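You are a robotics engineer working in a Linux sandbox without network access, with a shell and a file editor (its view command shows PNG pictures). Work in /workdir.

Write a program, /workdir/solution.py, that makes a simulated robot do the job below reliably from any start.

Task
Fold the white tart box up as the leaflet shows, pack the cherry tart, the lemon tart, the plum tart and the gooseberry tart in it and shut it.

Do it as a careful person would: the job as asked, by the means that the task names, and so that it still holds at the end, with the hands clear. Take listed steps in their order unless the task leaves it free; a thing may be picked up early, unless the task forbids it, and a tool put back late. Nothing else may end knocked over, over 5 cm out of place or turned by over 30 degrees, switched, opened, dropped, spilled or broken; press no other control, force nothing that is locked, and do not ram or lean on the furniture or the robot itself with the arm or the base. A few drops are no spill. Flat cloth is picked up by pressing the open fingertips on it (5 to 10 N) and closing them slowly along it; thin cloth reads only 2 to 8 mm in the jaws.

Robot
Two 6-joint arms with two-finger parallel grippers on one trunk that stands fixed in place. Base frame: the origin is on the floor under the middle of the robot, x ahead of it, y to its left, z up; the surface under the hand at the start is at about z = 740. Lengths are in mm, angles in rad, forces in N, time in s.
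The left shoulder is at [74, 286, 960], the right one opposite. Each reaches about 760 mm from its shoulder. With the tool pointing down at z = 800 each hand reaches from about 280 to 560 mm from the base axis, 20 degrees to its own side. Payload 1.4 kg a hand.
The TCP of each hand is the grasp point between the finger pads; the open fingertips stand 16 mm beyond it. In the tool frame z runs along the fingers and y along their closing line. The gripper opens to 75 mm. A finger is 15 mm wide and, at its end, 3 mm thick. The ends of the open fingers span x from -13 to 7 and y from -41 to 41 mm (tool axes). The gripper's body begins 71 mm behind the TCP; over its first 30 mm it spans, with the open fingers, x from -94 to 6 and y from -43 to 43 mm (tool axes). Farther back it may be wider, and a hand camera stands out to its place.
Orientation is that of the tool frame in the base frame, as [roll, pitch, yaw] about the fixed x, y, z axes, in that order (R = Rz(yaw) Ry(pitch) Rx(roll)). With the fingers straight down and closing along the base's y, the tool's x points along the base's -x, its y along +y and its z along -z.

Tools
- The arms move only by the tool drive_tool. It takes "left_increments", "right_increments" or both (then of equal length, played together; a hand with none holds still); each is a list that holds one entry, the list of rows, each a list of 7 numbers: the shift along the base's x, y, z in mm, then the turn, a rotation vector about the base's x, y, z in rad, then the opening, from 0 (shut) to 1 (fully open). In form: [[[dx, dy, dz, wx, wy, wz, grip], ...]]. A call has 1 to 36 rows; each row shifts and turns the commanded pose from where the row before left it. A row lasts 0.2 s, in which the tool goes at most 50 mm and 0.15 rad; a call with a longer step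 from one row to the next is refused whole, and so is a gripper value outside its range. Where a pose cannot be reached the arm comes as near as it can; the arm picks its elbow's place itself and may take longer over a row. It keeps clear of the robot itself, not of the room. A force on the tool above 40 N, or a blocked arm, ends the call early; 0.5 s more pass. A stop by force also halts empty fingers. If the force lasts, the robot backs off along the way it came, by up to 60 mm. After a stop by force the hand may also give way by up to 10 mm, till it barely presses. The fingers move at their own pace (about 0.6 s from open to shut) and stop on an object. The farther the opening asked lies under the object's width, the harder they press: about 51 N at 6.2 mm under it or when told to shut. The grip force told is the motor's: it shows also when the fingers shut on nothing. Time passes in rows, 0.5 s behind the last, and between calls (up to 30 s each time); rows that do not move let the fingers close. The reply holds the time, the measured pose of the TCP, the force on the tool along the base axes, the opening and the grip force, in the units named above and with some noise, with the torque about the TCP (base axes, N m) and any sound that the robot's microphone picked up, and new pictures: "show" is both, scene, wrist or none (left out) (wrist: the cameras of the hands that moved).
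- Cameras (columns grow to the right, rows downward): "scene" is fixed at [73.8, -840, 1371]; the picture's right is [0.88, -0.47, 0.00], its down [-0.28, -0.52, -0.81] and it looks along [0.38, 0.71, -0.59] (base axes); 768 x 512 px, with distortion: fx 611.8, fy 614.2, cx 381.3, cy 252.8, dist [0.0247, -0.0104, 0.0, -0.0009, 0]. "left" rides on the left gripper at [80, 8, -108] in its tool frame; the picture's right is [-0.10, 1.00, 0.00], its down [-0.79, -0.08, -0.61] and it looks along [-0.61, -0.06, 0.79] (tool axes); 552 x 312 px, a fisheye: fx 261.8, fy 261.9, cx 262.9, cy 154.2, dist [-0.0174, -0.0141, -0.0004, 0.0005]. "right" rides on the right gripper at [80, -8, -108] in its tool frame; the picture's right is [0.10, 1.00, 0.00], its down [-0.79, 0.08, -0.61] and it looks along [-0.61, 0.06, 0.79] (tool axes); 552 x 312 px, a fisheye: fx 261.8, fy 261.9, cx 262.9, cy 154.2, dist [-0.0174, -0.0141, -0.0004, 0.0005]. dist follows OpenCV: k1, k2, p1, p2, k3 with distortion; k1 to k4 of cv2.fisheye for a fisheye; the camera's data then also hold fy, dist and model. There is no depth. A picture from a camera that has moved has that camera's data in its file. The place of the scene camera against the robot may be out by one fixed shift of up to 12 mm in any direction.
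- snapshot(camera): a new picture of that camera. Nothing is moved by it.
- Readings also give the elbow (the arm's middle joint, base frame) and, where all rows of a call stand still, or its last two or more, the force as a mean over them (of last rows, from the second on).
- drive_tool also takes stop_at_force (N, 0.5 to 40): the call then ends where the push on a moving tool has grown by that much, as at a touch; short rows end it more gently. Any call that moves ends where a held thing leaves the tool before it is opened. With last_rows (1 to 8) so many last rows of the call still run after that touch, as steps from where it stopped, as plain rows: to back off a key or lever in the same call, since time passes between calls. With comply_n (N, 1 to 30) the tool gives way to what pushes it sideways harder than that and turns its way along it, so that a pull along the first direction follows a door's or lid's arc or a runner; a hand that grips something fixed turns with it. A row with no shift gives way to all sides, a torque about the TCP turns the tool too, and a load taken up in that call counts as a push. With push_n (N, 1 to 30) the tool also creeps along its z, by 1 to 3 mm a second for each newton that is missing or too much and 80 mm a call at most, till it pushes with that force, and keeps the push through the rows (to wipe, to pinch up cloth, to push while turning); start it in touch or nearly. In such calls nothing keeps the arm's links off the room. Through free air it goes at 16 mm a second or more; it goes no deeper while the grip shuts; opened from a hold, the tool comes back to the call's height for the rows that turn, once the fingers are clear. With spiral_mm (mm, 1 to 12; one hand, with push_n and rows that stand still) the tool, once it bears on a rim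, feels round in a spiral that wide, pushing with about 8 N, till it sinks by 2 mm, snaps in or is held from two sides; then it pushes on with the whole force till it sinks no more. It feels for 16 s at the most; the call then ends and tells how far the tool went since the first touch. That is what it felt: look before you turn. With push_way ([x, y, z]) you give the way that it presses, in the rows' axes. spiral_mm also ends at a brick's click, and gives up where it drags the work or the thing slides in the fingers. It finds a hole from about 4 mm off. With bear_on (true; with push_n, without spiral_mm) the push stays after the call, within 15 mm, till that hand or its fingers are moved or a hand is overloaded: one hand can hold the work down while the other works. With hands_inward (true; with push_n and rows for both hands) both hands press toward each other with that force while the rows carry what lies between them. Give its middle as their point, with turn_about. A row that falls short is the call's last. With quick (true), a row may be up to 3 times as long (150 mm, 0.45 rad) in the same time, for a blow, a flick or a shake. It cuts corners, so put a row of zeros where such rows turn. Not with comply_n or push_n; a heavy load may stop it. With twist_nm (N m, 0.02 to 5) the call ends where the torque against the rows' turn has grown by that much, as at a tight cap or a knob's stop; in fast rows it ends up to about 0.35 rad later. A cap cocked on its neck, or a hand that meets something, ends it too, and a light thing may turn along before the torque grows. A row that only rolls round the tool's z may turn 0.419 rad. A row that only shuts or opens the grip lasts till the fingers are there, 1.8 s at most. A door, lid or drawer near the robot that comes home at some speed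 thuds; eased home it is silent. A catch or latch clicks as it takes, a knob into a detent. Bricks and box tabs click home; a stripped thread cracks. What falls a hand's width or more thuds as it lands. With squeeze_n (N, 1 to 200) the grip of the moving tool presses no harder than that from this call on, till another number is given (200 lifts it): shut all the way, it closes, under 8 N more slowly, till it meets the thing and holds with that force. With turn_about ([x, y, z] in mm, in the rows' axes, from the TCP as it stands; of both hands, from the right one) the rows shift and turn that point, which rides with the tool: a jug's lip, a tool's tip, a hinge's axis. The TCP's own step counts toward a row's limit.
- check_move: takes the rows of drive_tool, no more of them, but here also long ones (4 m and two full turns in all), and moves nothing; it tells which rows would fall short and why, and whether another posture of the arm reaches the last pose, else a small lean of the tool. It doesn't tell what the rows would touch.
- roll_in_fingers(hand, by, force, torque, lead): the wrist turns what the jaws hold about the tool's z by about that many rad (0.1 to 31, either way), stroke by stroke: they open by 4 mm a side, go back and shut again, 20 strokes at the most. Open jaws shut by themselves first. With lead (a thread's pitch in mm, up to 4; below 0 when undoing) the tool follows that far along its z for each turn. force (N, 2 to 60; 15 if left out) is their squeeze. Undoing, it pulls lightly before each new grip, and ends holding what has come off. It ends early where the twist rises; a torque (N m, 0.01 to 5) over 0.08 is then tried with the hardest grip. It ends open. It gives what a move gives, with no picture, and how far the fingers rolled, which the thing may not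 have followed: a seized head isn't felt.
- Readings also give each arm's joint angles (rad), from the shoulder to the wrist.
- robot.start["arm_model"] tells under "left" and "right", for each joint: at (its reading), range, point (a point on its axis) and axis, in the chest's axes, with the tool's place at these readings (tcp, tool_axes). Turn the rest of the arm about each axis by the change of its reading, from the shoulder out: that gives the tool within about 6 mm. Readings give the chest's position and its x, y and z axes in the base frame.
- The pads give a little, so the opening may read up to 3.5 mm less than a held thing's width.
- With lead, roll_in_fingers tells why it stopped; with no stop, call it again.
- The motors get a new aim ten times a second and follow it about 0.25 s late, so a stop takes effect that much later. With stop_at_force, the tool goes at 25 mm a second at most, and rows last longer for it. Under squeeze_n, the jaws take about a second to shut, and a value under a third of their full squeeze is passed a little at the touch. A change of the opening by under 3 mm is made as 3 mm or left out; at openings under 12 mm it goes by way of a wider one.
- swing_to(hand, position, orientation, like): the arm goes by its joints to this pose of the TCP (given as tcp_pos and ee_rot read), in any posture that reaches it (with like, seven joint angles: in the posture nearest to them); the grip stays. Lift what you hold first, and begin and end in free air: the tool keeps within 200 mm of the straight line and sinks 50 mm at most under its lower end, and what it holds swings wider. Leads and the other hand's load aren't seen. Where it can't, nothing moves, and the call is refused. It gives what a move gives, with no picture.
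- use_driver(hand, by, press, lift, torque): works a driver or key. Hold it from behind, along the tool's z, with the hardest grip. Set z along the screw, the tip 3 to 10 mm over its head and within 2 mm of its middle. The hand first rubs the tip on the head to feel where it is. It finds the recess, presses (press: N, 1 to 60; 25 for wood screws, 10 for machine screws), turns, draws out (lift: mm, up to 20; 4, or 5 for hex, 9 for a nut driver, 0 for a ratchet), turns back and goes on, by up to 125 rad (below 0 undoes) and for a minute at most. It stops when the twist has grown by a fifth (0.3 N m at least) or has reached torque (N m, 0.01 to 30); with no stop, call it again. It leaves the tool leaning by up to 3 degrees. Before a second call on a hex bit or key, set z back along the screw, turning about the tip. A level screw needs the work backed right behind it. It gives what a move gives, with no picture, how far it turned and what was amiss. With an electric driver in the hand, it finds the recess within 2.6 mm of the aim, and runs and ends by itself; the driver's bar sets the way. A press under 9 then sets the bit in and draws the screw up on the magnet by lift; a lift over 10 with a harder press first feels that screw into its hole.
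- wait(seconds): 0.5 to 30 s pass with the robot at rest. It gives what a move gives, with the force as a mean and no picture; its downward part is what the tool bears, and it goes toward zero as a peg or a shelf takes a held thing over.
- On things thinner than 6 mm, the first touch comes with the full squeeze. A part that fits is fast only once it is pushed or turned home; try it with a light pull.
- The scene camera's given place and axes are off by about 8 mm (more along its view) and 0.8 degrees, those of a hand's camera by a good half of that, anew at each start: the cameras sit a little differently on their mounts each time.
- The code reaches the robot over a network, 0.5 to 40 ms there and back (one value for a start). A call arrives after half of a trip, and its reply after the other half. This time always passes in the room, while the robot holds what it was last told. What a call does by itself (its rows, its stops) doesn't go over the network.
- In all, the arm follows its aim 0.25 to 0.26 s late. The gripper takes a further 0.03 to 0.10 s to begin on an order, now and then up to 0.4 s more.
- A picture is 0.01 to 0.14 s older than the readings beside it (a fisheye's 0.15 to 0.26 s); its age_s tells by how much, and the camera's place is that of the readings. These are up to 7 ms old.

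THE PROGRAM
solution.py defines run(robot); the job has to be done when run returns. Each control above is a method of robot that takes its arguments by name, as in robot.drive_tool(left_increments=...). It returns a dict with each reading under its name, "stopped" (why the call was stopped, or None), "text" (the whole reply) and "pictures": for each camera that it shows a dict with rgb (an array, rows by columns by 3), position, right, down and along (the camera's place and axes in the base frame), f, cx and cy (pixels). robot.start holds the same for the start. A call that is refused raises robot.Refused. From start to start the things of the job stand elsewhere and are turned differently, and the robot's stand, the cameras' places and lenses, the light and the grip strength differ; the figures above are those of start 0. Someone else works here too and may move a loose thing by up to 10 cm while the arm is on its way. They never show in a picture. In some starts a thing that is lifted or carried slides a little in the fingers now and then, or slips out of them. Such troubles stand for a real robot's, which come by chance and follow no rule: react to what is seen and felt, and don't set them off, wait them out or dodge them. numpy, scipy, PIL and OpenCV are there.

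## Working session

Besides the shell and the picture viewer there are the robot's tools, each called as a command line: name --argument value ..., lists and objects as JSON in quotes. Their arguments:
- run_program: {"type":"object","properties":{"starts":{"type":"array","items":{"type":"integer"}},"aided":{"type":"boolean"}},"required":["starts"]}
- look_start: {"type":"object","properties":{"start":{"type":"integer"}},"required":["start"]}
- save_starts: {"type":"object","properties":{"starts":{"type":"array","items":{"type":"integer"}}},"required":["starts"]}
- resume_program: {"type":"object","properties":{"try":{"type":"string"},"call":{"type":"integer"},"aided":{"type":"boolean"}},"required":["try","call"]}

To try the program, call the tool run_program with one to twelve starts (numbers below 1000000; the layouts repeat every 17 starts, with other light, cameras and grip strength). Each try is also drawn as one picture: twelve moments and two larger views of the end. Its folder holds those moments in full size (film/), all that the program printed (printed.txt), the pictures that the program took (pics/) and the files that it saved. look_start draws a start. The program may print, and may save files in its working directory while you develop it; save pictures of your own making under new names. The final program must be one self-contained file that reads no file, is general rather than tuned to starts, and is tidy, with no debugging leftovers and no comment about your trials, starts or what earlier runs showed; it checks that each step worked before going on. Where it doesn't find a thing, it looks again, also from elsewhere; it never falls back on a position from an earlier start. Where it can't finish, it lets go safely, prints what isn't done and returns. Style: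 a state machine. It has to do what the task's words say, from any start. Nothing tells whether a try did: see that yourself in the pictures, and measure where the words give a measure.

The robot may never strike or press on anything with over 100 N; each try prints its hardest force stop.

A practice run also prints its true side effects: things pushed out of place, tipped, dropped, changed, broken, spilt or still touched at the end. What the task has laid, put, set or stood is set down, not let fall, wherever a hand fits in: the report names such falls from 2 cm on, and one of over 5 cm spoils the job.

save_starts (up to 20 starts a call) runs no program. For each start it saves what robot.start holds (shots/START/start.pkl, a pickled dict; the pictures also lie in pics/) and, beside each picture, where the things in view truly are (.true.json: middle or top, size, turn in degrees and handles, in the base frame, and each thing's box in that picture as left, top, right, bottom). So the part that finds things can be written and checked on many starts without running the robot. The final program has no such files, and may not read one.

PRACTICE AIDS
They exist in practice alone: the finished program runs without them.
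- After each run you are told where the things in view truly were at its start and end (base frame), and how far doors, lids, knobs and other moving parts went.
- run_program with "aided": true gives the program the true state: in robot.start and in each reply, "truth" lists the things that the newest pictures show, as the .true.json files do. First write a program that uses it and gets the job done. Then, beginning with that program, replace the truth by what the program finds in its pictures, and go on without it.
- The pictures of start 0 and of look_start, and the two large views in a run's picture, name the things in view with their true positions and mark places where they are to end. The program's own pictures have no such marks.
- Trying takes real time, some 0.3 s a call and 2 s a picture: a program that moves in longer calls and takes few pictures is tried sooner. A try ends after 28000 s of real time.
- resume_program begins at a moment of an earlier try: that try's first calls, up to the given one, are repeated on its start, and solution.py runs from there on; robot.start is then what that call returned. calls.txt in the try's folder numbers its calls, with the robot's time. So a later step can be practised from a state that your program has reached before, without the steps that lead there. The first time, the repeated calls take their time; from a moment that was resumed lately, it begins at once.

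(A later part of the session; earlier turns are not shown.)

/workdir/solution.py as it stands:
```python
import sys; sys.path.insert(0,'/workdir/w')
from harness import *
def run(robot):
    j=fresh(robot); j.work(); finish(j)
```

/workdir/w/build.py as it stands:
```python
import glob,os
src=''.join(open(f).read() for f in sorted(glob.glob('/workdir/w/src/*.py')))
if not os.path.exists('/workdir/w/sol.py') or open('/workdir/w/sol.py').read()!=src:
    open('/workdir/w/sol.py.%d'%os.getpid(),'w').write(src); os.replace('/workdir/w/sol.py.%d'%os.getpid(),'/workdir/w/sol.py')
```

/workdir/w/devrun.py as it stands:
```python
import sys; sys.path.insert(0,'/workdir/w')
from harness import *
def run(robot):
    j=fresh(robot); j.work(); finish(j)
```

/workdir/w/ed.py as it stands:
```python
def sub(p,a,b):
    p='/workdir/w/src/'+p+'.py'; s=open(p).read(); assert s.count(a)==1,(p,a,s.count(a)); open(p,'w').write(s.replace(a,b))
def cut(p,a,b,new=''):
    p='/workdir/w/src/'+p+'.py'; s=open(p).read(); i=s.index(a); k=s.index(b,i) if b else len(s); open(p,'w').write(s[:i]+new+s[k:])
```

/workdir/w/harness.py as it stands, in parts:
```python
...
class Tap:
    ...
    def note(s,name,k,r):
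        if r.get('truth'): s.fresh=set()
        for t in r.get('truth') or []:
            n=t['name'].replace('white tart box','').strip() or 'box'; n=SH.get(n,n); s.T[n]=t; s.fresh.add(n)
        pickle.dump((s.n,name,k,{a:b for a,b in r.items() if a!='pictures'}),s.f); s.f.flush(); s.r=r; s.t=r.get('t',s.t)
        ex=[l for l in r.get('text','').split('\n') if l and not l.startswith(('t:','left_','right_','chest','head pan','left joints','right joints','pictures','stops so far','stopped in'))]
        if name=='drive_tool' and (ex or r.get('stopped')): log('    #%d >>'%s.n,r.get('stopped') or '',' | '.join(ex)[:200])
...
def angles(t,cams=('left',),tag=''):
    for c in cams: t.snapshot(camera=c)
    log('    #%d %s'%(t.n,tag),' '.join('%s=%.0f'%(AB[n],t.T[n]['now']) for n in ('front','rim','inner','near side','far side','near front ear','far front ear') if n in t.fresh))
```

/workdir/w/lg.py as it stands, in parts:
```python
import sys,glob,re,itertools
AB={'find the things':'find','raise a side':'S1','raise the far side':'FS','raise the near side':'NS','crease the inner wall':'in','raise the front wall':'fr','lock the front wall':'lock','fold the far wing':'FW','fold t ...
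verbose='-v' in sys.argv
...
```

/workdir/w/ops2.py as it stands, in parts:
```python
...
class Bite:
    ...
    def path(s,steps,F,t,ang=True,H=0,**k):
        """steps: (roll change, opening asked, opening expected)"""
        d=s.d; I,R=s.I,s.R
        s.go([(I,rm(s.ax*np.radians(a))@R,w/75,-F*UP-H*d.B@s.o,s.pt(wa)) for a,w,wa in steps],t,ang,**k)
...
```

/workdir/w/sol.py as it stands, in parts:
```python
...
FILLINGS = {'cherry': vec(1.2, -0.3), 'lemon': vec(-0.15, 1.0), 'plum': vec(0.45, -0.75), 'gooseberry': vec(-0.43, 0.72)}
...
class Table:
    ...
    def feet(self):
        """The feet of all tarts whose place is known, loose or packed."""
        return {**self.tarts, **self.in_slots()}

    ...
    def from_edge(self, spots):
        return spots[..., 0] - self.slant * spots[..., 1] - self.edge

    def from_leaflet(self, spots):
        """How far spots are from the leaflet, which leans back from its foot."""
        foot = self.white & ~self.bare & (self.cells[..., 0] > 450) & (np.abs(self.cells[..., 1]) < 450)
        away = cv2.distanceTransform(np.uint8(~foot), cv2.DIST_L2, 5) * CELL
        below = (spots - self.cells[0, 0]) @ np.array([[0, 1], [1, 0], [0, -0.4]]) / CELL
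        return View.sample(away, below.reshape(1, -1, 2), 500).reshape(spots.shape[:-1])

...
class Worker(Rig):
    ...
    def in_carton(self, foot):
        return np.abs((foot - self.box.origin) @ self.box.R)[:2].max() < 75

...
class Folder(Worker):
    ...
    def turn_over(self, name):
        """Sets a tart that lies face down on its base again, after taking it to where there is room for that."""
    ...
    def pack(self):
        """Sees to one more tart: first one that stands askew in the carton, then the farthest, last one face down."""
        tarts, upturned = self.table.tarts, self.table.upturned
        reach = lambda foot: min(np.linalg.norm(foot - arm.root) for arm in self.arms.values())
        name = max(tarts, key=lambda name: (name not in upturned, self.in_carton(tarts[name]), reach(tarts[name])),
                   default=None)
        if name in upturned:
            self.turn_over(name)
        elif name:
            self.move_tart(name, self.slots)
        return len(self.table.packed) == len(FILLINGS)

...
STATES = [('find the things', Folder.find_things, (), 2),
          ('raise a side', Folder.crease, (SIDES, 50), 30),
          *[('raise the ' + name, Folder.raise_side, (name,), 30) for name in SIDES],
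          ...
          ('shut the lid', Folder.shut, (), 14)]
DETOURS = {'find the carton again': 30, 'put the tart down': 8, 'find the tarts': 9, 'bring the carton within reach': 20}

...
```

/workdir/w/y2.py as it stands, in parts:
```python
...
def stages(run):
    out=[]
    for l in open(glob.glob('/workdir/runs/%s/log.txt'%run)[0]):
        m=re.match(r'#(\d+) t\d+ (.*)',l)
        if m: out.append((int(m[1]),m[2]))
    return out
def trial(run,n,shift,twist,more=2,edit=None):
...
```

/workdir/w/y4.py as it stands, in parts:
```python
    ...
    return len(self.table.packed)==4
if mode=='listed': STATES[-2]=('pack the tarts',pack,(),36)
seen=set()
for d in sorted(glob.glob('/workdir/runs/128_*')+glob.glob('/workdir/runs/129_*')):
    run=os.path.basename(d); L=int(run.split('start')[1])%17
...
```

```bash
cd /workdir/w; export OMP_NUM_THREADS=1 OPENBLAS_NUM_THREADS=1; python - <<'E'
from ed import *
cut('f_steps','''        """Sees to one more tart: first one that stands askew''','''        if name in upturned:
            self.turn_over(name)''','''        """Sees to the next tart on the list; one that stands askew in the carton comes first, one face down last."""
        tarts, upturned = self.table.tarts, self.table.upturned
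        name = max((name for name in FILLINGS if name in tarts), default=None,
                   key=lambda name: (name not in upturned, self.in_carton(tarts[name])))
''')
E
python build.py; grep -n -A14 "def pack" sol.py; cp devrun.py ../solution.py
```

```text
2240:    def pack(self):
2241-        """Sees to the next tart on the list; one that stands askew in the carton comes first, one face down last."""
2242-        tarts, upturned = self.table.tarts, self.table.upturned
2243-        name = max((name for name in FILLINGS if name in tarts), default=None,
2244-                   key=lambda name: (name not in upturned, self.in_carton(tarts[name])))
2245-        if name in upturned:
2246-            self.turn_over(name)
2247-        elif name:
2248-            self.move_tart(name, self.slots)
2249-        return len(self.table.packed) == len(FILLINGS)
2250-
2251-    def lid_down(self):
2252-        return self.box['back'] + self.box['lid'] > 160
2253-
2254-    def shut(self):
```

```bash
cd /workdir/w; export OMP_NUM_THREADS=1 OPENBLAS_NUM_THREADS=1; cat > y5.py <<'E'
from y2 import *
seed=int(sys.argv[1]); rng=np.random.default_rng(seed); t0=time.time()
runs=[os.path.basename(d) for d in glob.glob('/workdir/runs/129_*')+glob.glob('/workdir/runs/128_*')]
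while time.time()-t0<float(sys.argv[2]):
    run=runs[rng.integers(len(runs))]; st=[x for x in stages(run)[1:] if x[1]!='find the tarts']
    names=sorted({s for _,s in st})+['pack the tarts']*5+['raise a side','raise the far side']*3; nm=names[rng.integers(len(names))]; c=[n for n,s in st if s==nm]
    if not c: continue
    n=c[rng.integers(len(c))]
    a=rng.uniform(0,360); r=rng.uniform(0,100 if rng.random()<.5 else 30); sh=(round(r*cos(a)),round(r*sin(a))); tw=round(rng.uniform(-12,12)); note=[]
    def edit(j):
        if len(j.table.feet())<4: raise KeyError
        for s in SIDES:
            if 50<j.box[s]<80 and j.stage<4: j.box.angles[INDEX[s]]=rng.uniform(46,78); note.append((s,round(j.box[s])))
        if j.table.tarts and rng.random()<.7:
            t=list(j.table.tarts)[rng.integers(len(j.table.tarts))]; a=rng.uniform(0,360); p=j.table.tarts[t]+rng.uniform(40,100)*vec(cos(a),sin(a),0)
            o=[f for k,f in j.table.feet().items() if k!=t]
            if j.table.from_edge(p)>30 and cdist([p],o).min()>60 and j.table.from_leaflet(p[None])[0]>35: j.table.tarts[t]=p; note.append((t,p[:2].round().tolist()))
    try: res=trial(run,n,sh,tw,1 if nm=='pack the tarts' else 3,edit)
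    except KeyError: continue
    except Exception as e: res=('EXC '+traceback.format_exc()[-300:],)
    if res: print(run,n,nm,sh,tw,note,*res,flush=True)
E
nohup nice python y5.py 3 2000 > f_3.txt 2>&1 &
sleep 1; echo started
```

```text
started
```

run_program --starts '[341,344,345,347,348,350,351,352,354,355,356,368]' --aided true

```text
start 341: the program ran to its end; ended at 2031 s after 1011 calls; force stops 2, the hardest at 40 N; side effects: none; picture: runs/132_start341/film.png
truly, at the start (base frame, mm): white tart box middle [403.0, -16.0, 741.0], turned -144.0 degrees; cherry tart middle [388.0, 229.0, 750.0], turned 53.0 degrees; white tart box inside top [404.0, -17.0, 743.0], turned -144.0 degrees; lemon tart middle [663.0, 286.0, 750.0], turned -63.0 degrees; plum tart middle [396.0, -387.0, 750.0], turned 173.0 degrees; gooseberry tart middle [533.0, -503.0, 750.0], turned -99.0 degrees; white tart box right back ear middle [382.0, -169.0, 741.0], turned to 0.0 degrees (shut 90.0, open 0.0); white tart box right lid wing middle [456.0, -253.0, 741.0], turned to 0.0 degrees (shut 90.0, open 0.0); white tart box right side middle [316.0, -79.0, 741.0], turned to -0.0 degrees (shut 90.0, open 0.0); white tart box wall top middle [320.0, 98.0, 741.0], turned to -0.0 degrees (shut 90.0, open 0.0); white tart box inner wall middle [303.0, 121.0, 741.0], turned to -0.0 degrees (shut 90.0, open 0.0); white tart box front wall middle [337.0, 75.0, 741.0], turned to -0.0 degrees (shut 90.0, open 0.0); white tart box right front ear middle [250.0, 12.0, 741.0], turned to -0.0 degrees (shut 90.0, open 0.0); white tart box back wall middle [469.0, -107.0, 741.0], turned to -0.0 degrees (shut 90.0, open 0.0); white tart box lid middle [532.0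, -193.0, 741.0], turned to 0.0 degrees (shut 90.0, open 0.0); white tart box left front ear middle [423.0, 138.0, 741.0], turned to -0.0 degrees (shut 90.0, open 0.0)
truly, at the end (base frame, mm): white tart box middle [396.0, 7.0, 741.0], turned 180.0 degrees; white tart box wall top middle [396.0, 90.0, 793.0], turned to 88.5 degrees (shut 90.0, open 0.0); white tart box front wall middle [396.0, 94.0, 767.0], turned to 89.4 degrees (shut 90.0, open 0.0); white tart box inner wall middle [396.0, 86.0, 768.0], turned to 90.7 degrees (shut 90.0, open 0.0); white tart box lid flap middle [396.0, 82.0, 770.0], turned to 86.8 degrees (shut 90.0, open 0.0); white tart box back wall middle [395.0, -81.0, 767.0], turned to 87.5 degrees (shut 90.0, open 0.0); white tart box right side middle [314.0, 7.0, 767.0], turned to 89.3 degrees (shut 90.0, open 0.0); white tart box right lid wing middle [318.0, 3.0, 772.0], turned to 87.9 degrees (shut 90.0, open 0.0); white tart box lid middle [395.0, 0.0, 792.0], turned to 92.9 degrees (shut 90.0, open 0.0)
truly, parts that move: white tart box right back ear turns from 90 (shut) to 0 (open) degrees: 0 at the start, -0.2 to 151.1 on the way, 89.4 at the end; white tart box right lid wing turns from 90 (shut) to 0 (open) degrees: 0 at the start, -0.1 to 143.3 on the way, 87.9 at the end; white tart box right side turns from 90 (shut) to 0 (open) degrees: -0 at the start, -0 to 130.5 on the way, 89.3 at the end; white tart box wall top turns from 90 (shut) to 0 (open) degrees: -0 at the start, -0.1 to 131.1 on the way, 88.5 at the end; white tart box inner wall turns from 90 (shut) to 0 (open) degrees: -0 at the start, -3.1 to 108.9 on the way, 90.7 at the end; white tart box front wall turns from 90 (shut) to 0 (open) degrees: -0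 at the start, -0.1 to 89.9 on the way, 89.4 at the end; white tart box right front ear turns from 90 (shut) to 0 (open) degrees: -0 at the start, -0 to 151.7 on the way, 89.6 at the end; white tart box back wall turns from 90 (shut) to 0 (open) degrees: -0 at the start, -1.2 to 90.5 on the way, 87.5 at the end
The box is folded, packed and shut.

start 344: the program ran to its end; ended at 2115 s after 1061 calls; force stops 0; side effects: none; picture: runs/132_start344/film.png
truly, at the start (base frame, mm): white tart box middle [513.0, 156.0, 741.0], turned 170.0 degrees; cherry tart middle [384.0, 476.0, 750.0], turned -158.0 degrees; white tart box inside top [512.0, 154.0, 743.0], turned 170.0 degrees; lemon tart middle [701.0, 379.0, 750.0], turned 97.0 degrees; plum tart middle [406.0, -256.0, 750.0], turned 76.0 degrees; gooseberry tart middle [349.0, -338.0, 750.0], turned -92.0 degrees; white tart box right side middle [407.0, 174.0, 741.0], turned to -0.0 degrees (shut 90.0, open 0.0); white tart box right front ear middle [427.0, 285.0, 741.0], turned to -0.0 degrees (shut 90.0, open 0.0); white tart box right back ear middle [388.0, 64.0, 741.0], turned to 0.0 degrees (shut 90.0, open 0.0); white tart box right lid wing middle [378.0, -46.0, 741.0], turned to 0.0 degrees (shut 90.0, open 0.0); white tart box front wall middle [532.0, 266.0, 741.0], turned to -0.0 degrees (shut 90.0, open 0.0); white tart box back wall middle [493.0, 45.0, 741.0], turned to -0.0 degrees (shut 90.0, open 0.0); white tart box wall top middle [537.0, 295.0, 741.0], turned to -0.0 degrees (shut 90.0, open 0.0); white tart box lid middle [474.0, -60.0, 741.0], turned to 0.0 degrees (shut 90.0, open 0.0); white tart box inner wall middle [542.0, 323.0, 741.0], turned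 to -0.0 degrees (shut 90.0, open 0.0); white tart box lid flap middle [456.0, -161.0, 741.0], turned to 0.0 degrees (shut 90.0, open 0.0)
truly, at the end (base frame, mm): white tart box middle [370.0, 23.0, 741.0], turned -177.0 degrees; white tart box wall top middle [366.0, 107.0, 793.0], turned to 88.8 degrees (shut 90.0, open 0.0); white tart box front wall middle [366.0, 110.0, 767.0], turned to 89.4 degrees (shut 90.0, open 0.0); white tart box inner wall middle [366.0, 103.0, 767.0], turned to 90.4 degrees (shut 90.0, open 0.0); white tart box lid flap middle [366.0, 99.0, 772.0], turned to 87.3 degrees (shut 90.0, open 0.0); white tart box right back ear middle [320.0, -62.0, 767.0], turned to 89.4 degrees (shut 90.0, open 0.0); white tart box back wall middle [374.0, -64.0, 767.0], turned to 87.5 degrees (shut 90.0, open 0.0); white tart box right side middle [288.0, 20.0, 767.0], turned to 89.2 degrees (shut 90.0, open 0.0); white tart box right lid wing middle [292.0, 16.0, 773.0], turned to 87.8 degrees (shut 90.0, open 0.0); white tart box lid middle [370.0, 16.0, 793.0], turned to 92.3 degrees (shut 90.0, open 0.0)
truly, parts that move: white tart box right side turns from 90 (shut) to 0 (open) degrees: -0 at the start, -0 to 135 on the way, 89.2 at the end; white tart box right front ear turns from 90 (shut) to 0 (open) degrees: -0 at the start, -1.3 to 151.8 on the way, 89.6 at the end; white tart box right back ear turns from 90 (shut) to 0 (open) degrees: 0 at the start, -1.3 to 151.9 on the way, 89.4 at the end; white tart box right lid wing turns from 90 (shut) to 0 (open) degrees: 0 at the start, 0 to 151.3 on the way, 87.8 at the end; white tart box front wall turns from 90 (shut) to 0 (open) degrees: -0 at the start, -0 to 90.6 on the way, 89.4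 at the end; white tart box back wall turns from 90 (shut) to 0 (open) degrees: -0 at the start, -0.1 to 90.5 on the way, 87.5 at the end; white tart box wall top turns from 90 (shut) to 0 (open) degrees: -0 at the start, -1.4 to 90.6 on the way, 88.8 at the end; white tart box lid turns from 90 (shut) to 0 (open) degrees: 0 at the start, -6.2 to 92.3 on the way, 92.3 at the end
The box is folded, packed and shut.

start 345: the program ran to its end; ended at 2021 s after 970 calls; force stops 0; side effects: none; picture: runs/132_start345/film.png
truly, at the start (base frame, mm): white tart box middle [480.0, -38.0, 741.0], turned -174.0 degrees; cherry tart middle [453.0, 383.0, 750.0], turned -130.0 degrees; white tart box inside top [480.0, -40.0, 743.0], turned -174.0 degrees; lemon tart middle [583.0, 246.0, 750.0], turned 121.0 degrees; plum tart middle [340.0, -350.0, 750.0], turned 123.0 degrees; gooseberry tart middle [588.0, -476.0, 750.0], turned -50.0 degrees; white tart box right front ear middle [362.0, 63.0, 741.0], turned to -0.0 degrees (shut 90.0, open 0.0); white tart box inner wall middle [463.0, 131.0, 741.0], turned to -0.0 degrees (shut 90.0, open 0.0); white tart box wall top middle [466.0, 102.0, 741.0], turned to -0.0 degrees (shut 90.0, open 0.0); white tart box front wall middle [469.0, 74.0, 741.0], turned to -0.0 degrees (shut 90.0, open 0.0); white tart box right side middle [373.0, -49.0, 741.0], turned to -0.0 degrees (shut 90.0, open 0.0); white tart box left front ear middle [576.0, 84.0, 741.0], turned to -0.0 degrees (shut 90.0, open 0.0); white tart box lid flap middle [511.0, -358.0, 741.0], turned to 0.0 degrees (shut 90.0, open 0.0); white tart box right back ear middle [384.0, -160.0, 741.0], turned to 0.0 degrees (shut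 90.0, open 0.0); white tart box right lid wing middle [405.0, -269.0, 741.0], turned to 0.0 degrees (shut 90.0, open 0.0); white tart box left side middle [587.0, -28.0, 741.0], turned to -0.0 degrees (shut 90.0, open 0.0)
truly, at the end (base frame, mm): white tart box middle [403.0, -6.0, 741.0], turned -179.0 degrees; white tart box wall top middle [402.0, 78.0, 793.0], turned to 79.3 degrees (shut 90.0, open 0.0); white tart box front wall middle [402.0, 81.0, 767.0], turned to 89.5 degrees (shut 90.0, open 0.0); white tart box inner wall middle [402.0, 74.0, 769.0], turned to 99.7 degrees (shut 90.0, open 0.0); white tart box lid flap middle [402.0, 70.0, 769.0], turned to 86.6 degrees (shut 90.0, open 0.0); white tart box back wall middle [404.0, -93.0, 767.0], turned to 87.6 degrees (shut 90.0, open 0.0); white tart box right lid wing middle [325.0, -10.0, 771.0], turned to 87.9 degrees (shut 90.0, open 0.0); white tart box right side middle [321.0, -6.0, 767.0], turned to 89.4 degrees (shut 90.0, open 0.0)
truly, parts that move: white tart box right front ear turns from 90 (shut) to 0 (open) degrees: -0 at the start, -3.9 to 151.8 on the way, 89.6 at the end; white tart box inner wall turns from 90 (shut) to 0 (open) degrees: -0 at the start, -0 to 130.3 on the way, 99.7 at the end; white tart box wall top turns from 90 (shut) to 0 (open) degrees: -0 at the start, -0.1 to 81.1 on the way, 79.3 at the end; white tart box front wall turns from 90 (shut) to 0 (open) degrees: -0 at the start, -0 to 90.6 on the way, 89.5 at the end; white tart box right side turns from 90 (shut) to 0 (open) degrees: -0 at the start, -0 to 136.4 on the way, 89.4 at the end; white tart box left front ear turns from 90 (shut) to 0 (open) degrees: -0 at the start, -5.1 to 151.8 on the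 way, 89.6 at the end; white tart box lid flap turns from 90 (shut) to 0 (open) degrees: 0 at the start, 0 to 113.2 on the way, 86.6 at the end; white tart box right back ear turns from 90 (shut) to 0 (open) degrees: 0 at the start, -3.9 to 151.3 on the way, 89.7 at the end
The box is folded, packed and shut.

start 347: the program ran to its end; ended at 1994 s after 926 calls; force stops 0; side effects: none; picture: runs/132_start347/film.png
truly, at the start (base frame, mm): white tart box middle [479.0, 126.0, 741.0], turned -168.0 degrees; cherry tart middle [382.0, 395.0, 750.0], turned 69.0 degrees; white tart box inside top [479.0, 124.0, 743.0], turned -168.0 degrees; lemon tart middle [607.0, 351.0, 750.0], turned 92.0 degrees; plum tart middle [403.0, -309.0, 750.0], turned 112.0 degrees; gooseberry tart middle [491.0, -374.0, 750.0], turned 157.0 degrees; white tart box right front ear middle [352.0, 215.0, 741.0], turned to -0.0 degrees (shut 90.0, open 0.0); white tart box right side middle [374.0, 104.0, 741.0], turned to -0.0 degrees (shut 90.0, open 0.0); white tart box right lid wing middle [429.0, -112.0, 741.0], turned to 0.0 degrees (shut 90.0, open 0.0); white tart box front wall middle [457.0, 236.0, 741.0], turned to -0.0 degrees (shut 90.0, open 0.0); white tart box wall top middle [451.0, 264.0, 741.0], turned to -0.0 degrees (shut 90.0, open 0.0); white tart box right back ear middle [397.0, -5.0, 741.0], turned to 0.0 degrees (shut 90.0, open 0.0); white tart box inner wall middle [445.0, 292.0, 741.0], turned to -0.0 degrees (shut 90.0, open 0.0); white tart box lid middle [523.0, -89.0, 741.0], turned to 0.0 degrees (shut 90.0, open 0.0); white tart box left front ear middle [561.0, 258.0, 741.0], turned to -0.0 degrees (shut 90.0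, open 0.0); white tart box back wall middle [502.0, 16.0, 741.0], turned to -0.0 degrees (shut 90.0, open 0.0)
truly, at the end (base frame, mm): white tart box middle [373.0, -6.0, 741.0], turned -176.0 degrees; white tart box right back ear middle [326.0, -93.0, 767.0], turned to 89.5 degrees (shut 90.0, open 0.0); white tart box back wall middle [379.0, -94.0, 767.0], turned to 87.5 degrees (shut 90.0, open 0.0); white tart box wall top middle [367.0, 77.0, 793.0], turned to 87.7 degrees (shut 90.0, open 0.0); white tart box front wall middle [367.0, 80.0, 767.0], turned to 89.4 degrees (shut 90.0, open 0.0); white tart box inner wall middle [368.0, 73.0, 768.0], turned to 91.5 degrees (shut 90.0, open 0.0); white tart box lid flap middle [368.0, 69.0, 773.0], turned to 87.5 degrees (shut 90.0, open 0.0); white tart box right lid wing middle [296.0, -15.0, 773.0], turned to 87.8 degrees (shut 90.0, open 0.0); white tart box lid middle [374.0, -13.0, 793.0], turned to 92.1 degrees (shut 90.0, open 0.0); white tart box right side middle [292.0, -12.0, 767.0], turned to 89.2 degrees (shut 90.0, open 0.0)
truly, parts that move: white tart box right front ear turns from 90 (shut) to 0 (open) degrees: -0 at the start, -0 to 151.9 on the way, 89.6 at the end; white tart box right side turns from 90 (shut) to 0 (open) degrees: -0 at the start, -0 to 133.1 on the way, 89.2 at the end; white tart box right lid wing turns from 90 (shut) to 0 (open) degrees: 0 at the start, 0 to 146.8 on the way, 87.8 at the end; white tart box front wall turns from 90 (shut) to 0 (open) degrees: -0 at the start, -0.8 to 91 on the way, 89.4 at the end; white tart box wall top turns from 90 (shut) to 0 (open) degrees: -0 at the start, -0.1 to 89.6 on the way, 87.7 at the end; white tart box right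 back ear turns from 90 (shut) to 0 (open) degrees: 0 at the start, 0 to 151.8 on the way, 89.5 at the end; white tart box inner wall turns from 90 (shut) to 0 (open) degrees: -0 at the start, -0 to 133.7 on the way, 91.5 at the end; white tart box lid turns from 90 (shut) to 0 (open) degrees: 0 at the start, -3.5 to 92.1 on the way, 92.1 at the end
The box is folded, packed and shut.

start 348: the program ran to its end; ended at 1825 s after 881 calls; force stops 0; side effects: none; picture: runs/132_start348/film.png
truly, at the start (base frame, mm): white tart box middle [358.0, -24.0, 741.0], turned 150.0 degrees; cherry tart middle [227.0, 286.0, 750.0], turned 148.0 degrees; white tart box inside top [357.0, -25.0, 743.0], turned 150.0 degrees; lemon tart middle [513.0, 181.0, 750.0], turned -129.0 degrees; plum tart middle [320.0, -409.0, 750.0], turned -8.0 degrees; gooseberry tart middle [402.0, -350.0, 750.0], turned -74.0 degrees; white tart box left lid wing middle [330.0, -265.0, 741.0], turned to 0.0 degrees (shut 90.0, open 0.0); white tart box lid middle [248.0, -214.0, 741.0], turned to 0.0 degrees (shut 90.0, open 0.0); white tart box left back ear middle [395.0, -174.0, 741.0], turned to 0.0 degrees (shut 90.0, open 0.0); white tart box right side middle [265.0, 30.0, 741.0], turned to -0.0 degrees (shut 90.0, open 0.0); white tart box back wall middle [302.0, -121.0, 741.0], turned to -0.0 degrees (shut 90.0, open 0.0); white tart box lid flap middle [197.0, -302.0, 741.0], turned to 0.0 degrees (shut 90.0, open 0.0); white tart box right front ear middle [322.0, 127.0, 741.0], turned to -0.0 degrees (shut 90.0, open 0.0); white tart box right lid wing middle [163.0, -168.0, 741.0], turned to 0.0 degrees (shut 90.0, open 0.0); white tart box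 right back ear middle [209.0, -67.0, 741.0], turned to 0.0 degrees (shut 90.0, open 0.0); white tart box front wall middle [414.0, 73.0, 741.0], turned to -0.0 degrees (shut 90.0, open 0.0)
truly, at the end (base frame, mm): white tart box middle [373.0, 12.0, 741.0], turned 176.0 degrees; white tart box wall top middle [380.0, 95.0, 793.0], turned to 87.4 degrees (shut 90.0, open 0.0); white tart box front wall middle [380.0, 98.0, 767.0], turned to 89.4 degrees (shut 90.0, open 0.0); white tart box inner wall middle [379.0, 91.0, 768.0], turned to 91.8 degrees (shut 90.0, open 0.0); white tart box lid flap middle [379.0, 87.0, 769.0], turned to 86.5 degrees (shut 90.0, open 0.0); white tart box right back ear middle [314.0, -67.0, 767.0], turned to 89.5 degrees (shut 90.0, open 0.0); white tart box back wall middle [367.0, -76.0, 767.0], turned to 87.6 degrees (shut 90.0, open 0.0); white tart box right side middle [292.0, 18.0, 767.0], turned to 89.4 degrees (shut 90.0, open 0.0); white tart box right lid wing middle [296.0, 14.0, 771.0], turned to 88.0 degrees (shut 90.0, open 0.0); white tart box lid middle [373.0, 5.0, 791.0], turned to 93.2 degrees (shut 90.0, open 0.0)
truly, parts that move: white tart box left lid wing turns from 90 (shut) to 0 (open) degrees: 0 at the start, -0.1 to 155.3 on the way, 91.9 at the end; white tart box lid turns from 90 (shut) to 0 (open) degrees: 0 at the start, -6.2 to 93.2 on the way, 93.2 at the end; white tart box left back ear turns from 90 (shut) to 0 (open) degrees: 0 at the start, -4.9 to 151.9 on the way, 89.4 at the end; white tart box right side turns from 90 (shut) to 0 (open) degrees: -0 at the start, -0 to 134.9 on the way, 89.4 at the end; white tart box back wall turns from 90 (shut) to 0 (open) degrees: -0 at the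 start, -0.8 to 90.5 on the way, 87.6 at the end; white tart box lid flap turns from 90 (shut) to 0 (open) degrees: 0 at the start, 0 to 110.7 on the way, 86.5 at the end; white tart box right front ear turns from 90 (shut) to 0 (open) degrees: -0 at the start, -1.3 to 151.4 on the way, 89.6 at the end; white tart box right lid wing turns from 90 (shut) to 0 (open) degrees: 0 at the start, 0 to 149.8 on the way, 88 at the end
The box is folded, packed and shut.

start 350: the program ran to its end; ended at 2032 s after 931 calls; force stops 0; side effects: none; picture: runs/132_start350/film.png
truly, at the start (base frame, mm): white tart box middle [470.0, -90.0, 741.0], turned -160.0 degrees; cherry tart middle [412.0, 238.0, 750.0], turned 17.0 degrees; white tart box inside top [470.0, -92.0, 743.0], turned -160.0 degrees; lemon tart middle [570.0, 330.0, 750.0], turned -44.0 degrees; plum tart middle [409.0, -449.0, 750.0], turned -56.0 degrees; gooseberry tart middle [722.0, -441.0, 750.0], turned -77.0 degrees; white tart box right back ear middle [407.0, -232.0, 741.0], turned to 0.0 degrees (shut 90.0, open 0.0); white tart box right side middle [369.0, -127.0, 741.0], turned to 0.0 degrees (shut 90.0, open 0.0); white tart box back wall middle [508.0, -196.0, 741.0], turned to -0.0 degrees (shut 90.0, open 0.0); white tart box right lid wing middle [454.0, -332.0, 741.0], turned to 0.0 degrees (shut 90.0, open 0.0); white tart box right front ear middle [331.0, -21.0, 741.0], turned to -0.0 degrees (shut 90.0, open 0.0); white tart box inner wall middle [412.0, 69.0, 741.0], turned to -0.0 degrees (shut 90.0, open 0.0); white tart box wall top middle [422.0, 43.0, 741.0], turned to -0.0 degrees (shut 90.0, open 0.0); white tart box lid middle [544.0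, -296.0, 741.0], turned to 0.0 degrees (shut 90.0, open 0.0); white tart box front wall middle [431.0, 16.0, 741.0], turned to -0.0 degrees (shut 90.0, open 0.0); white tart box left back ear middle [608.0, -159.0, 741.0], turned to 0.0 degrees (shut 90.0, open 0.0)
truly, at the end (base frame, mm): white tart box middle [416.0, -3.0, 741.0], turned 177.0 degrees; white tart box wall top middle [421.0, 80.0, 793.0], turned to 78.8 degrees (shut 90.0, open 0.0); white tart box front wall middle [421.0, 84.0, 767.0], turned to 89.6 degrees (shut 90.0, open 0.0); white tart box inner wall middle [420.0, 77.0, 769.0], turned to 100.2 degrees (shut 90.0, open 0.0); white tart box lid flap middle [420.0, 72.0, 773.0], turned to 87.8 degrees (shut 90.0, open 0.0); white tart box right back ear middle [358.0, -83.0, 767.0], turned to 89.7 degrees (shut 90.0, open 0.0); white tart box back wall middle [411.0, -90.0, 767.0], turned to 87.5 degrees (shut 90.0, open 0.0); white tart box right side middle [334.0, 2.0, 767.0], turned to 89.2 degrees (shut 90.0, open 0.0); white tart box right lid wing middle [338.0, -2.0, 774.0], turned to 88.3 degrees (shut 90.0, open 0.0); white tart box lid middle [416.0, -10.0, 793.0], turned to 91.8 degrees (shut 90.0, open 0.0)
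truly, parts that move: white tart box right back ear turns from 90 (shut) to 0 (open) degrees: 0 at the start, 0 to 151.9 on the way, 89.7 at the end; white tart box right side turns from 90 (shut) to 0 (open) degrees: 0 at the start, 0 to 132 on the way, 89.2 at the end; white tart box back wall turns from 90 (shut) to 0 (open) degrees: -0 at the start, -1 to 90.5 on the way, 87.5 at the end; white tart box right lid wing turns from 90 (shut) to 0 (open) degrees: 0 at the start, 0 to 153.1 on the way, 88.3 at the end; white tart box right front ear turns from 90 (shut) to 0 (open) degrees: -0 at the start, -0 to 151 on the way, 89.6 at the end; white tart box inner wall turns from 90 (shut) to 0 (open) degrees: -0 at the start, -0 to 130.1 on the way, 100.2 at the end; white tart box wall top turns from 90 (shut) to 0 (open) degrees: -0 at the start, -0.1 to 80.7 on the way, 78.8 at the end; white tart box lid turns from 90 (shut) to 0 (open) degrees: 0 at the start, -3.1 to 91.8 on the way, 91.8 at the end
The box is folded, packed and shut.

start 351: the program ran to its end; ended at 2201 s after 1028 calls; force stops 0; side effects: none; picture: runs/132_start351/film.png
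truly, at the start (base frame, mm): white tart box middle [456.0, 37.0, 741.0], turned -177.0 degrees; cherry tart middle [392.0, 442.0, 750.0], turned 79.0 degrees; white tart box inside top [456.0, 35.0, 743.0], turned -177.0 degrees; lemon tart middle [623.0, 300.0, 750.0], turned -90.0 degrees; plum tart middle [535.0, -404.0, 750.0], turned -133.0 degrees; gooseberry tart middle [393.0, -406.0, 750.0], turned 123.0 degrees; white tart box right lid wing middle [372.0, -191.0, 741.0], turned to 0.0 degrees (shut 90.0, open 0.0); white tart box right back ear middle [355.0, -81.0, 741.0], turned to 0.0 degrees (shut 90.0, open 0.0); white tart box lid middle [468.0, -182.0, 741.0], turned to 0.0 degrees (shut 90.0, open 0.0); white tart box back wall middle [462.0, -75.0, 741.0], turned to -0.0 degrees (shut 90.0, open 0.0); white tart box lid flap middle [474.0, -284.0, 741.0], turned to 0.0 degrees (shut 90.0, open 0.0); white tart box right side middle [349.0, 31.0, 741.0], turned to 0.0 degrees (shut 90.0, open 0.0); white tart box left lid wing middle [565.0, -180.0, 741.0], turned to 0.0 degrees (shut 90.0, open 0.0); white tart box left back ear middle [569.0, -69.0, 741.0], turned to 0.0 degrees (shut 90.0, open 0.0); white tart box left side middle [563.0, 43.0, 741.0], turned to -0.0 degrees (shut 90.0, open 0.0); white tart box right front ear middle [343.0, 143.0, 741.0], turned to -0.0 degrees (shut 90.0, open 0.0)
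truly, at the end (base frame, mm): white tart box middle [423.0, 20.0, 741.0], turned -179.0 degrees; white tart box wall top middle [422.0, 104.0, 793.0], turned to 85.8 degrees (shut 90.0, open 0.0); white tart box front wall middle [422.0, 107.0, 767.0], turned to 89.4 degrees (shut 90.0, open 0.0); white tart box inner wall middle [422.0, 100.0, 768.0], turned to 93.4 degrees (shut 90.0, open 0.0); white tart box lid flap middle [422.0, 95.0, 770.0], turned to 86.9 degrees (shut 90.0, open 0.0); white tart box right back ear middle [371.0, -64.0, 767.0], turned to 89.6 degrees (shut 90.0, open 0.0); white tart box back wall middle [424.0, -68.0, 767.0], turned to 87.6 degrees (shut 90.0, open 0.0); white tart box right side middle [341.0, 19.0, 767.0], turned to 89.3 degrees (shut 90.0, open 0.0); white tart box right lid wing middle [346.0, 15.0, 772.0], turned to 89.3 degrees (shut 90.0, open 0.0); white tart box lid middle [423.0, 13.0, 792.0], turned to 92.9 degrees (shut 90.0, open 0.0)
truly, parts that move: white tart box right lid wing turns from 90 (shut) to 0 (open) degrees: 0 at the start, 0 to 156.6 on the way, 89.3 at the end; white tart box right back ear turns from 90 (shut) to 0 (open) degrees: 0 at the start, -0.3 to 150.8 on the way, 89.6 at the end; white tart box lid turns from 90 (shut) to 0 (open) degrees: 0 at the start, -4.3 to 92.9 on the way, 92.9 at the end; white tart box back wall turns from 90 (shut) to 0 (open) degrees: -0 at the start, -0.7 to 90.5 on the way, 87.6 at the end; white tart box lid flap turns from 90 (shut) to 0 (open) degrees: 0 at the start, 0 to 109.4 on the way, 86.9 at the end; white tart box right side turns from 90 (shut) to 0 (open) degrees: 0 at the start, 0 to 133.3 on the way, 89.3 at the end; white tart box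 left lid wing turns from 90 (shut) to 0 (open) degrees: 0 at the start, 0 to 157.6 on the way, 93.6 at the end; white tart box left back ear turns from 90 (shut) to 0 (open) degrees: 0 at the start, -4.3 to 151.1 on the way, 89.5 at the end
The box is folded, packed and shut.

start 352: the program ran to its end; ended at 2166 s after 1001 calls; force stops 0; side effects: none; picture: runs/132_start352/film.png
truly, at the start (base frame, mm): white tart box middle [521.0, 157.0, 741.0], turned -160.0 degrees; cherry tart middle [339.0, 308.0, 750.0], turned -178.0 degrees; white tart box inside top [521.0, 156.0, 743.0], turned -160.0 degrees; lemon tart middle [546.0, 456.0, 750.0], turned 28.0 degrees; plum tart middle [461.0, -209.0, 750.0], turned -110.0 degrees; gooseberry tart middle [603.0, -246.0, 750.0], turned -129.0 degrees; white tart box right front ear middle [381.0, 225.0, 741.0], turned to -0.0 degrees (shut 90.0, open 0.0); white tart box right side middle [420.0, 120.0, 741.0], turned to -0.0 degrees (shut 90.0, open 0.0); white tart box front wall middle [482.0, 263.0, 741.0], turned to -0.0 degrees (shut 90.0, open 0.0); white tart box wall top middle [472.0, 290.0, 741.0], turned to -0.0 degrees (shut 90.0, open 0.0); white tart box inner wall middle [462.0, 316.0, 741.0], turned to -0.0 degrees (shut 90.0, open 0.0); white tart box right back ear middle [459.0, 15.0, 741.0], turned to 0.0 degrees (shut 90.0, open 0.0); white tart box back wall middle [560.0, 52.0, 741.0], turned to -0.0 degrees (shut 90.0, open 0.0); white tart box left front ear middle [582.0, 300.0, 741.0], turned to -0.0 degrees (shut 90.0, open 0.0); white tart box left side middle [621.0, 195.0, 741.0], turned to -0.0 degrees (shut 90.0, open 0.0); white tart box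 right lid wing middle [507.0, -85.0, 741.0], turned to 0.0 degrees (shut 90.0, open 0.0)
truly, at the end (base frame, mm): white tart box middle [387.0, 0.0, 741.0], turned 180.0 degrees; white tart box wall top middle [388.0, 83.0, 793.0], turned to 86.8 degrees (shut 90.0, open 0.0); white tart box back wall middle [387.0, -88.0, 767.0], turned to 87.6 degrees (shut 90.0, open 0.0); white tart box front wall middle [388.0, 87.0, 767.0], turned to 89.4 degrees (shut 90.0, open 0.0); white tart box inner wall middle [388.0, 79.0, 768.0], turned to 92.4 degrees (shut 90.0, open 0.0); white tart box lid flap middle [388.0, 75.0, 770.0], turned to 86.9 degrees (shut 90.0, open 0.0); white tart box lid middle [387.0, -7.0, 792.0], turned to 92.8 degrees (shut 90.0, open 0.0); white tart box right lid wing middle [310.0, -4.0, 772.0], turned to 88.9 degrees (shut 90.0, open 0.0); white tart box right side middle [306.0, 0.0, 767.0], turned to 89.3 degrees (shut 90.0, open 0.0)
truly, parts that move: white tart box right front ear turns from 90 (shut) to 0 (open) degrees: -0 at the start, -0 to 151.7 on the way, 89.6 at the end; white tart box right side turns from 90 (shut) to 0 (open) degrees: -0 at the start, -0 to 133.6 on the way, 89.3 at the end; white tart box front wall turns from 90 (shut) to 0 (open) degrees: -0 at the start, -0.8 to 90.9 on the way, 89.4 at the end; white tart box wall top turns from 90 (shut) to 0 (open) degrees: -0 at the start, -0.1 to 88.6 on the way, 86.8 at the end; white tart box inner wall turns from 90 (shut) to 0 (open) degrees: -0 at the start, -0 to 132.8 on the way, 92.4 at the end; white tart box right back ear turns from 90 (shut) to 0 (open) degrees: 0 at the start, 0 to 152.2 on the way, 89.5 at the end; white tart box back wall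 turns from 90 (shut) to 0 (open) degrees: -0 at the start, -0.6 to 90.5 on the way, 87.6 at the end; white tart box left front ear turns from 90 (shut) to 0 (open) degrees: -0 at the start, -3.6 to 151.9 on the way, 89.6 at the end
The box is folded, packed and shut.

start 354: the program ran to its end; ended at 1873 s after 887 calls; force stops 0; side effects: none; picture: runs/132_start354/film.png
truly, at the start (base frame, mm): white tart box middle [415.0, 48.0, 741.0], turned 170.0 degrees; cherry tart middle [440.0, 441.0, 750.0], turned 147.0 degrees; white tart box inside top [414.0, 47.0, 743.0], turned 170.0 degrees; lemon tart middle [543.0, 373.0, 750.0], turned -117.0 degrees; plum tart middle [332.0, -360.0, 750.0], turned -134.0 degrees; gooseberry tart middle [640.0, -308.0, 750.0], turned 64.0 degrees; white tart box right front ear middle [330.0, 178.0, 741.0], turned to -0.0 degrees (shut 90.0, open 0.0); white tart box right lid wing middle [279.0, -153.0, 741.0], turned to 0.0 degrees (shut 90.0, open 0.0); white tart box lid middle [375.0, -167.0, 741.0], turned to 0.0 degrees (shut 90.0, open 0.0); white tart box right back ear middle [289.0, -42.0, 741.0], turned to 0.0 degrees (shut 90.0, open 0.0); white tart box front wall middle [435.0, 159.0, 741.0], turned to -0.0 degrees (shut 90.0, open 0.0); white tart box wall top middle [440.0, 187.0, 741.0], turned to -0.0 degrees (shut 90.0, open 0.0); white tart box inner wall middle [445.0, 215.0, 741.0], turned to -0.0 degrees (shut 90.0, open 0.0); white tart box back wall middle [394.0, -62.0, 741.0], turned to -0.0 degrees (shut 90.0, open 0.0); white tart box right side middle [309.0, 68.0, 741.0], turned to -0.0 degrees (shut 90.0, open 0.0); white tart box lid flap middle [356.0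, -268.0, 741.0], turned to 0.0 degrees (shut 90.0, open 0.0)
truly, at the end (base frame, mm): white tart box middle [385.0, 11.0, 741.0], turned -177.0 degrees; white tart box wall top middle [381.0, 94.0, 793.0], turned to 88.9 degrees (shut 90.0, open 0.0); white tart box front wall middle [381.0, 97.0, 767.0], turned to 89.4 degrees (shut 90.0, open 0.0); white tart box right back ear middle [335.0, -75.0, 767.0], turned to 89.4 degrees (shut 90.0, open 0.0); white tart box lid flap middle [381.0, 86.0, 774.0], turned to 87.8 degrees (shut 90.0, open 0.0); white tart box back wall middle [388.0, -77.0, 767.0], turned to 87.5 degrees (shut 90.0, open 0.0); white tart box right side middle [303.0, 7.0, 767.0], turned to 89.2 degrees (shut 90.0, open 0.0); white tart box right lid wing middle [308.0, 4.0, 774.0], turned to 89.9 degrees (shut 90.0, open 0.0); white tart box lid middle [385.0, 3.0, 794.0], turned to 91.8 degrees (shut 90.0, open 0.0)
truly, parts that move: white tart box right front ear turns from 90 (shut) to 0 (open) degrees: -0 at the start, -0.2 to 152.1 on the way, 89.6 at the end; white tart box right lid wing turns from 90 (shut) to 0 (open) degrees: 0 at the start, 0 to 158.8 on the way, 89.9 at the end; white tart box lid turns from 90 (shut) to 0 (open) degrees: 0 at the start, -5.9 to 91.8 on the way, 91.8 at the end; white tart box right back ear turns from 90 (shut) to 0 (open) degrees: 0 at the start, -0.9 to 151 on the way, 89.4 at the end; white tart box front wall turns from 90 (shut) to 0 (open) degrees: -0 at the start, -0.2 to 90.6 on the way, 89.4 at the end; white tart box wall top turns from 90 (shut) to 0 (open) degrees: -0 at the start, -0.1 to 90.6 on the way, 88.9 at the end; white tart box inner wall turns from 90 (shut) to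 0 (open) degrees: -0 at the start, -0 to 125.6 on the way, 90.3 at the end; white tart box back wall turns from 90 (shut) to 0 (open) degrees: -0 at the start, -2.5 to 90.5 on the way, 87.5 at the end
The box is folded, packed and shut.

start 355: the program ran to its end; ended at 1888 s after 906 calls; force stops 0; side effects: none; picture: runs/132_start355/film.png
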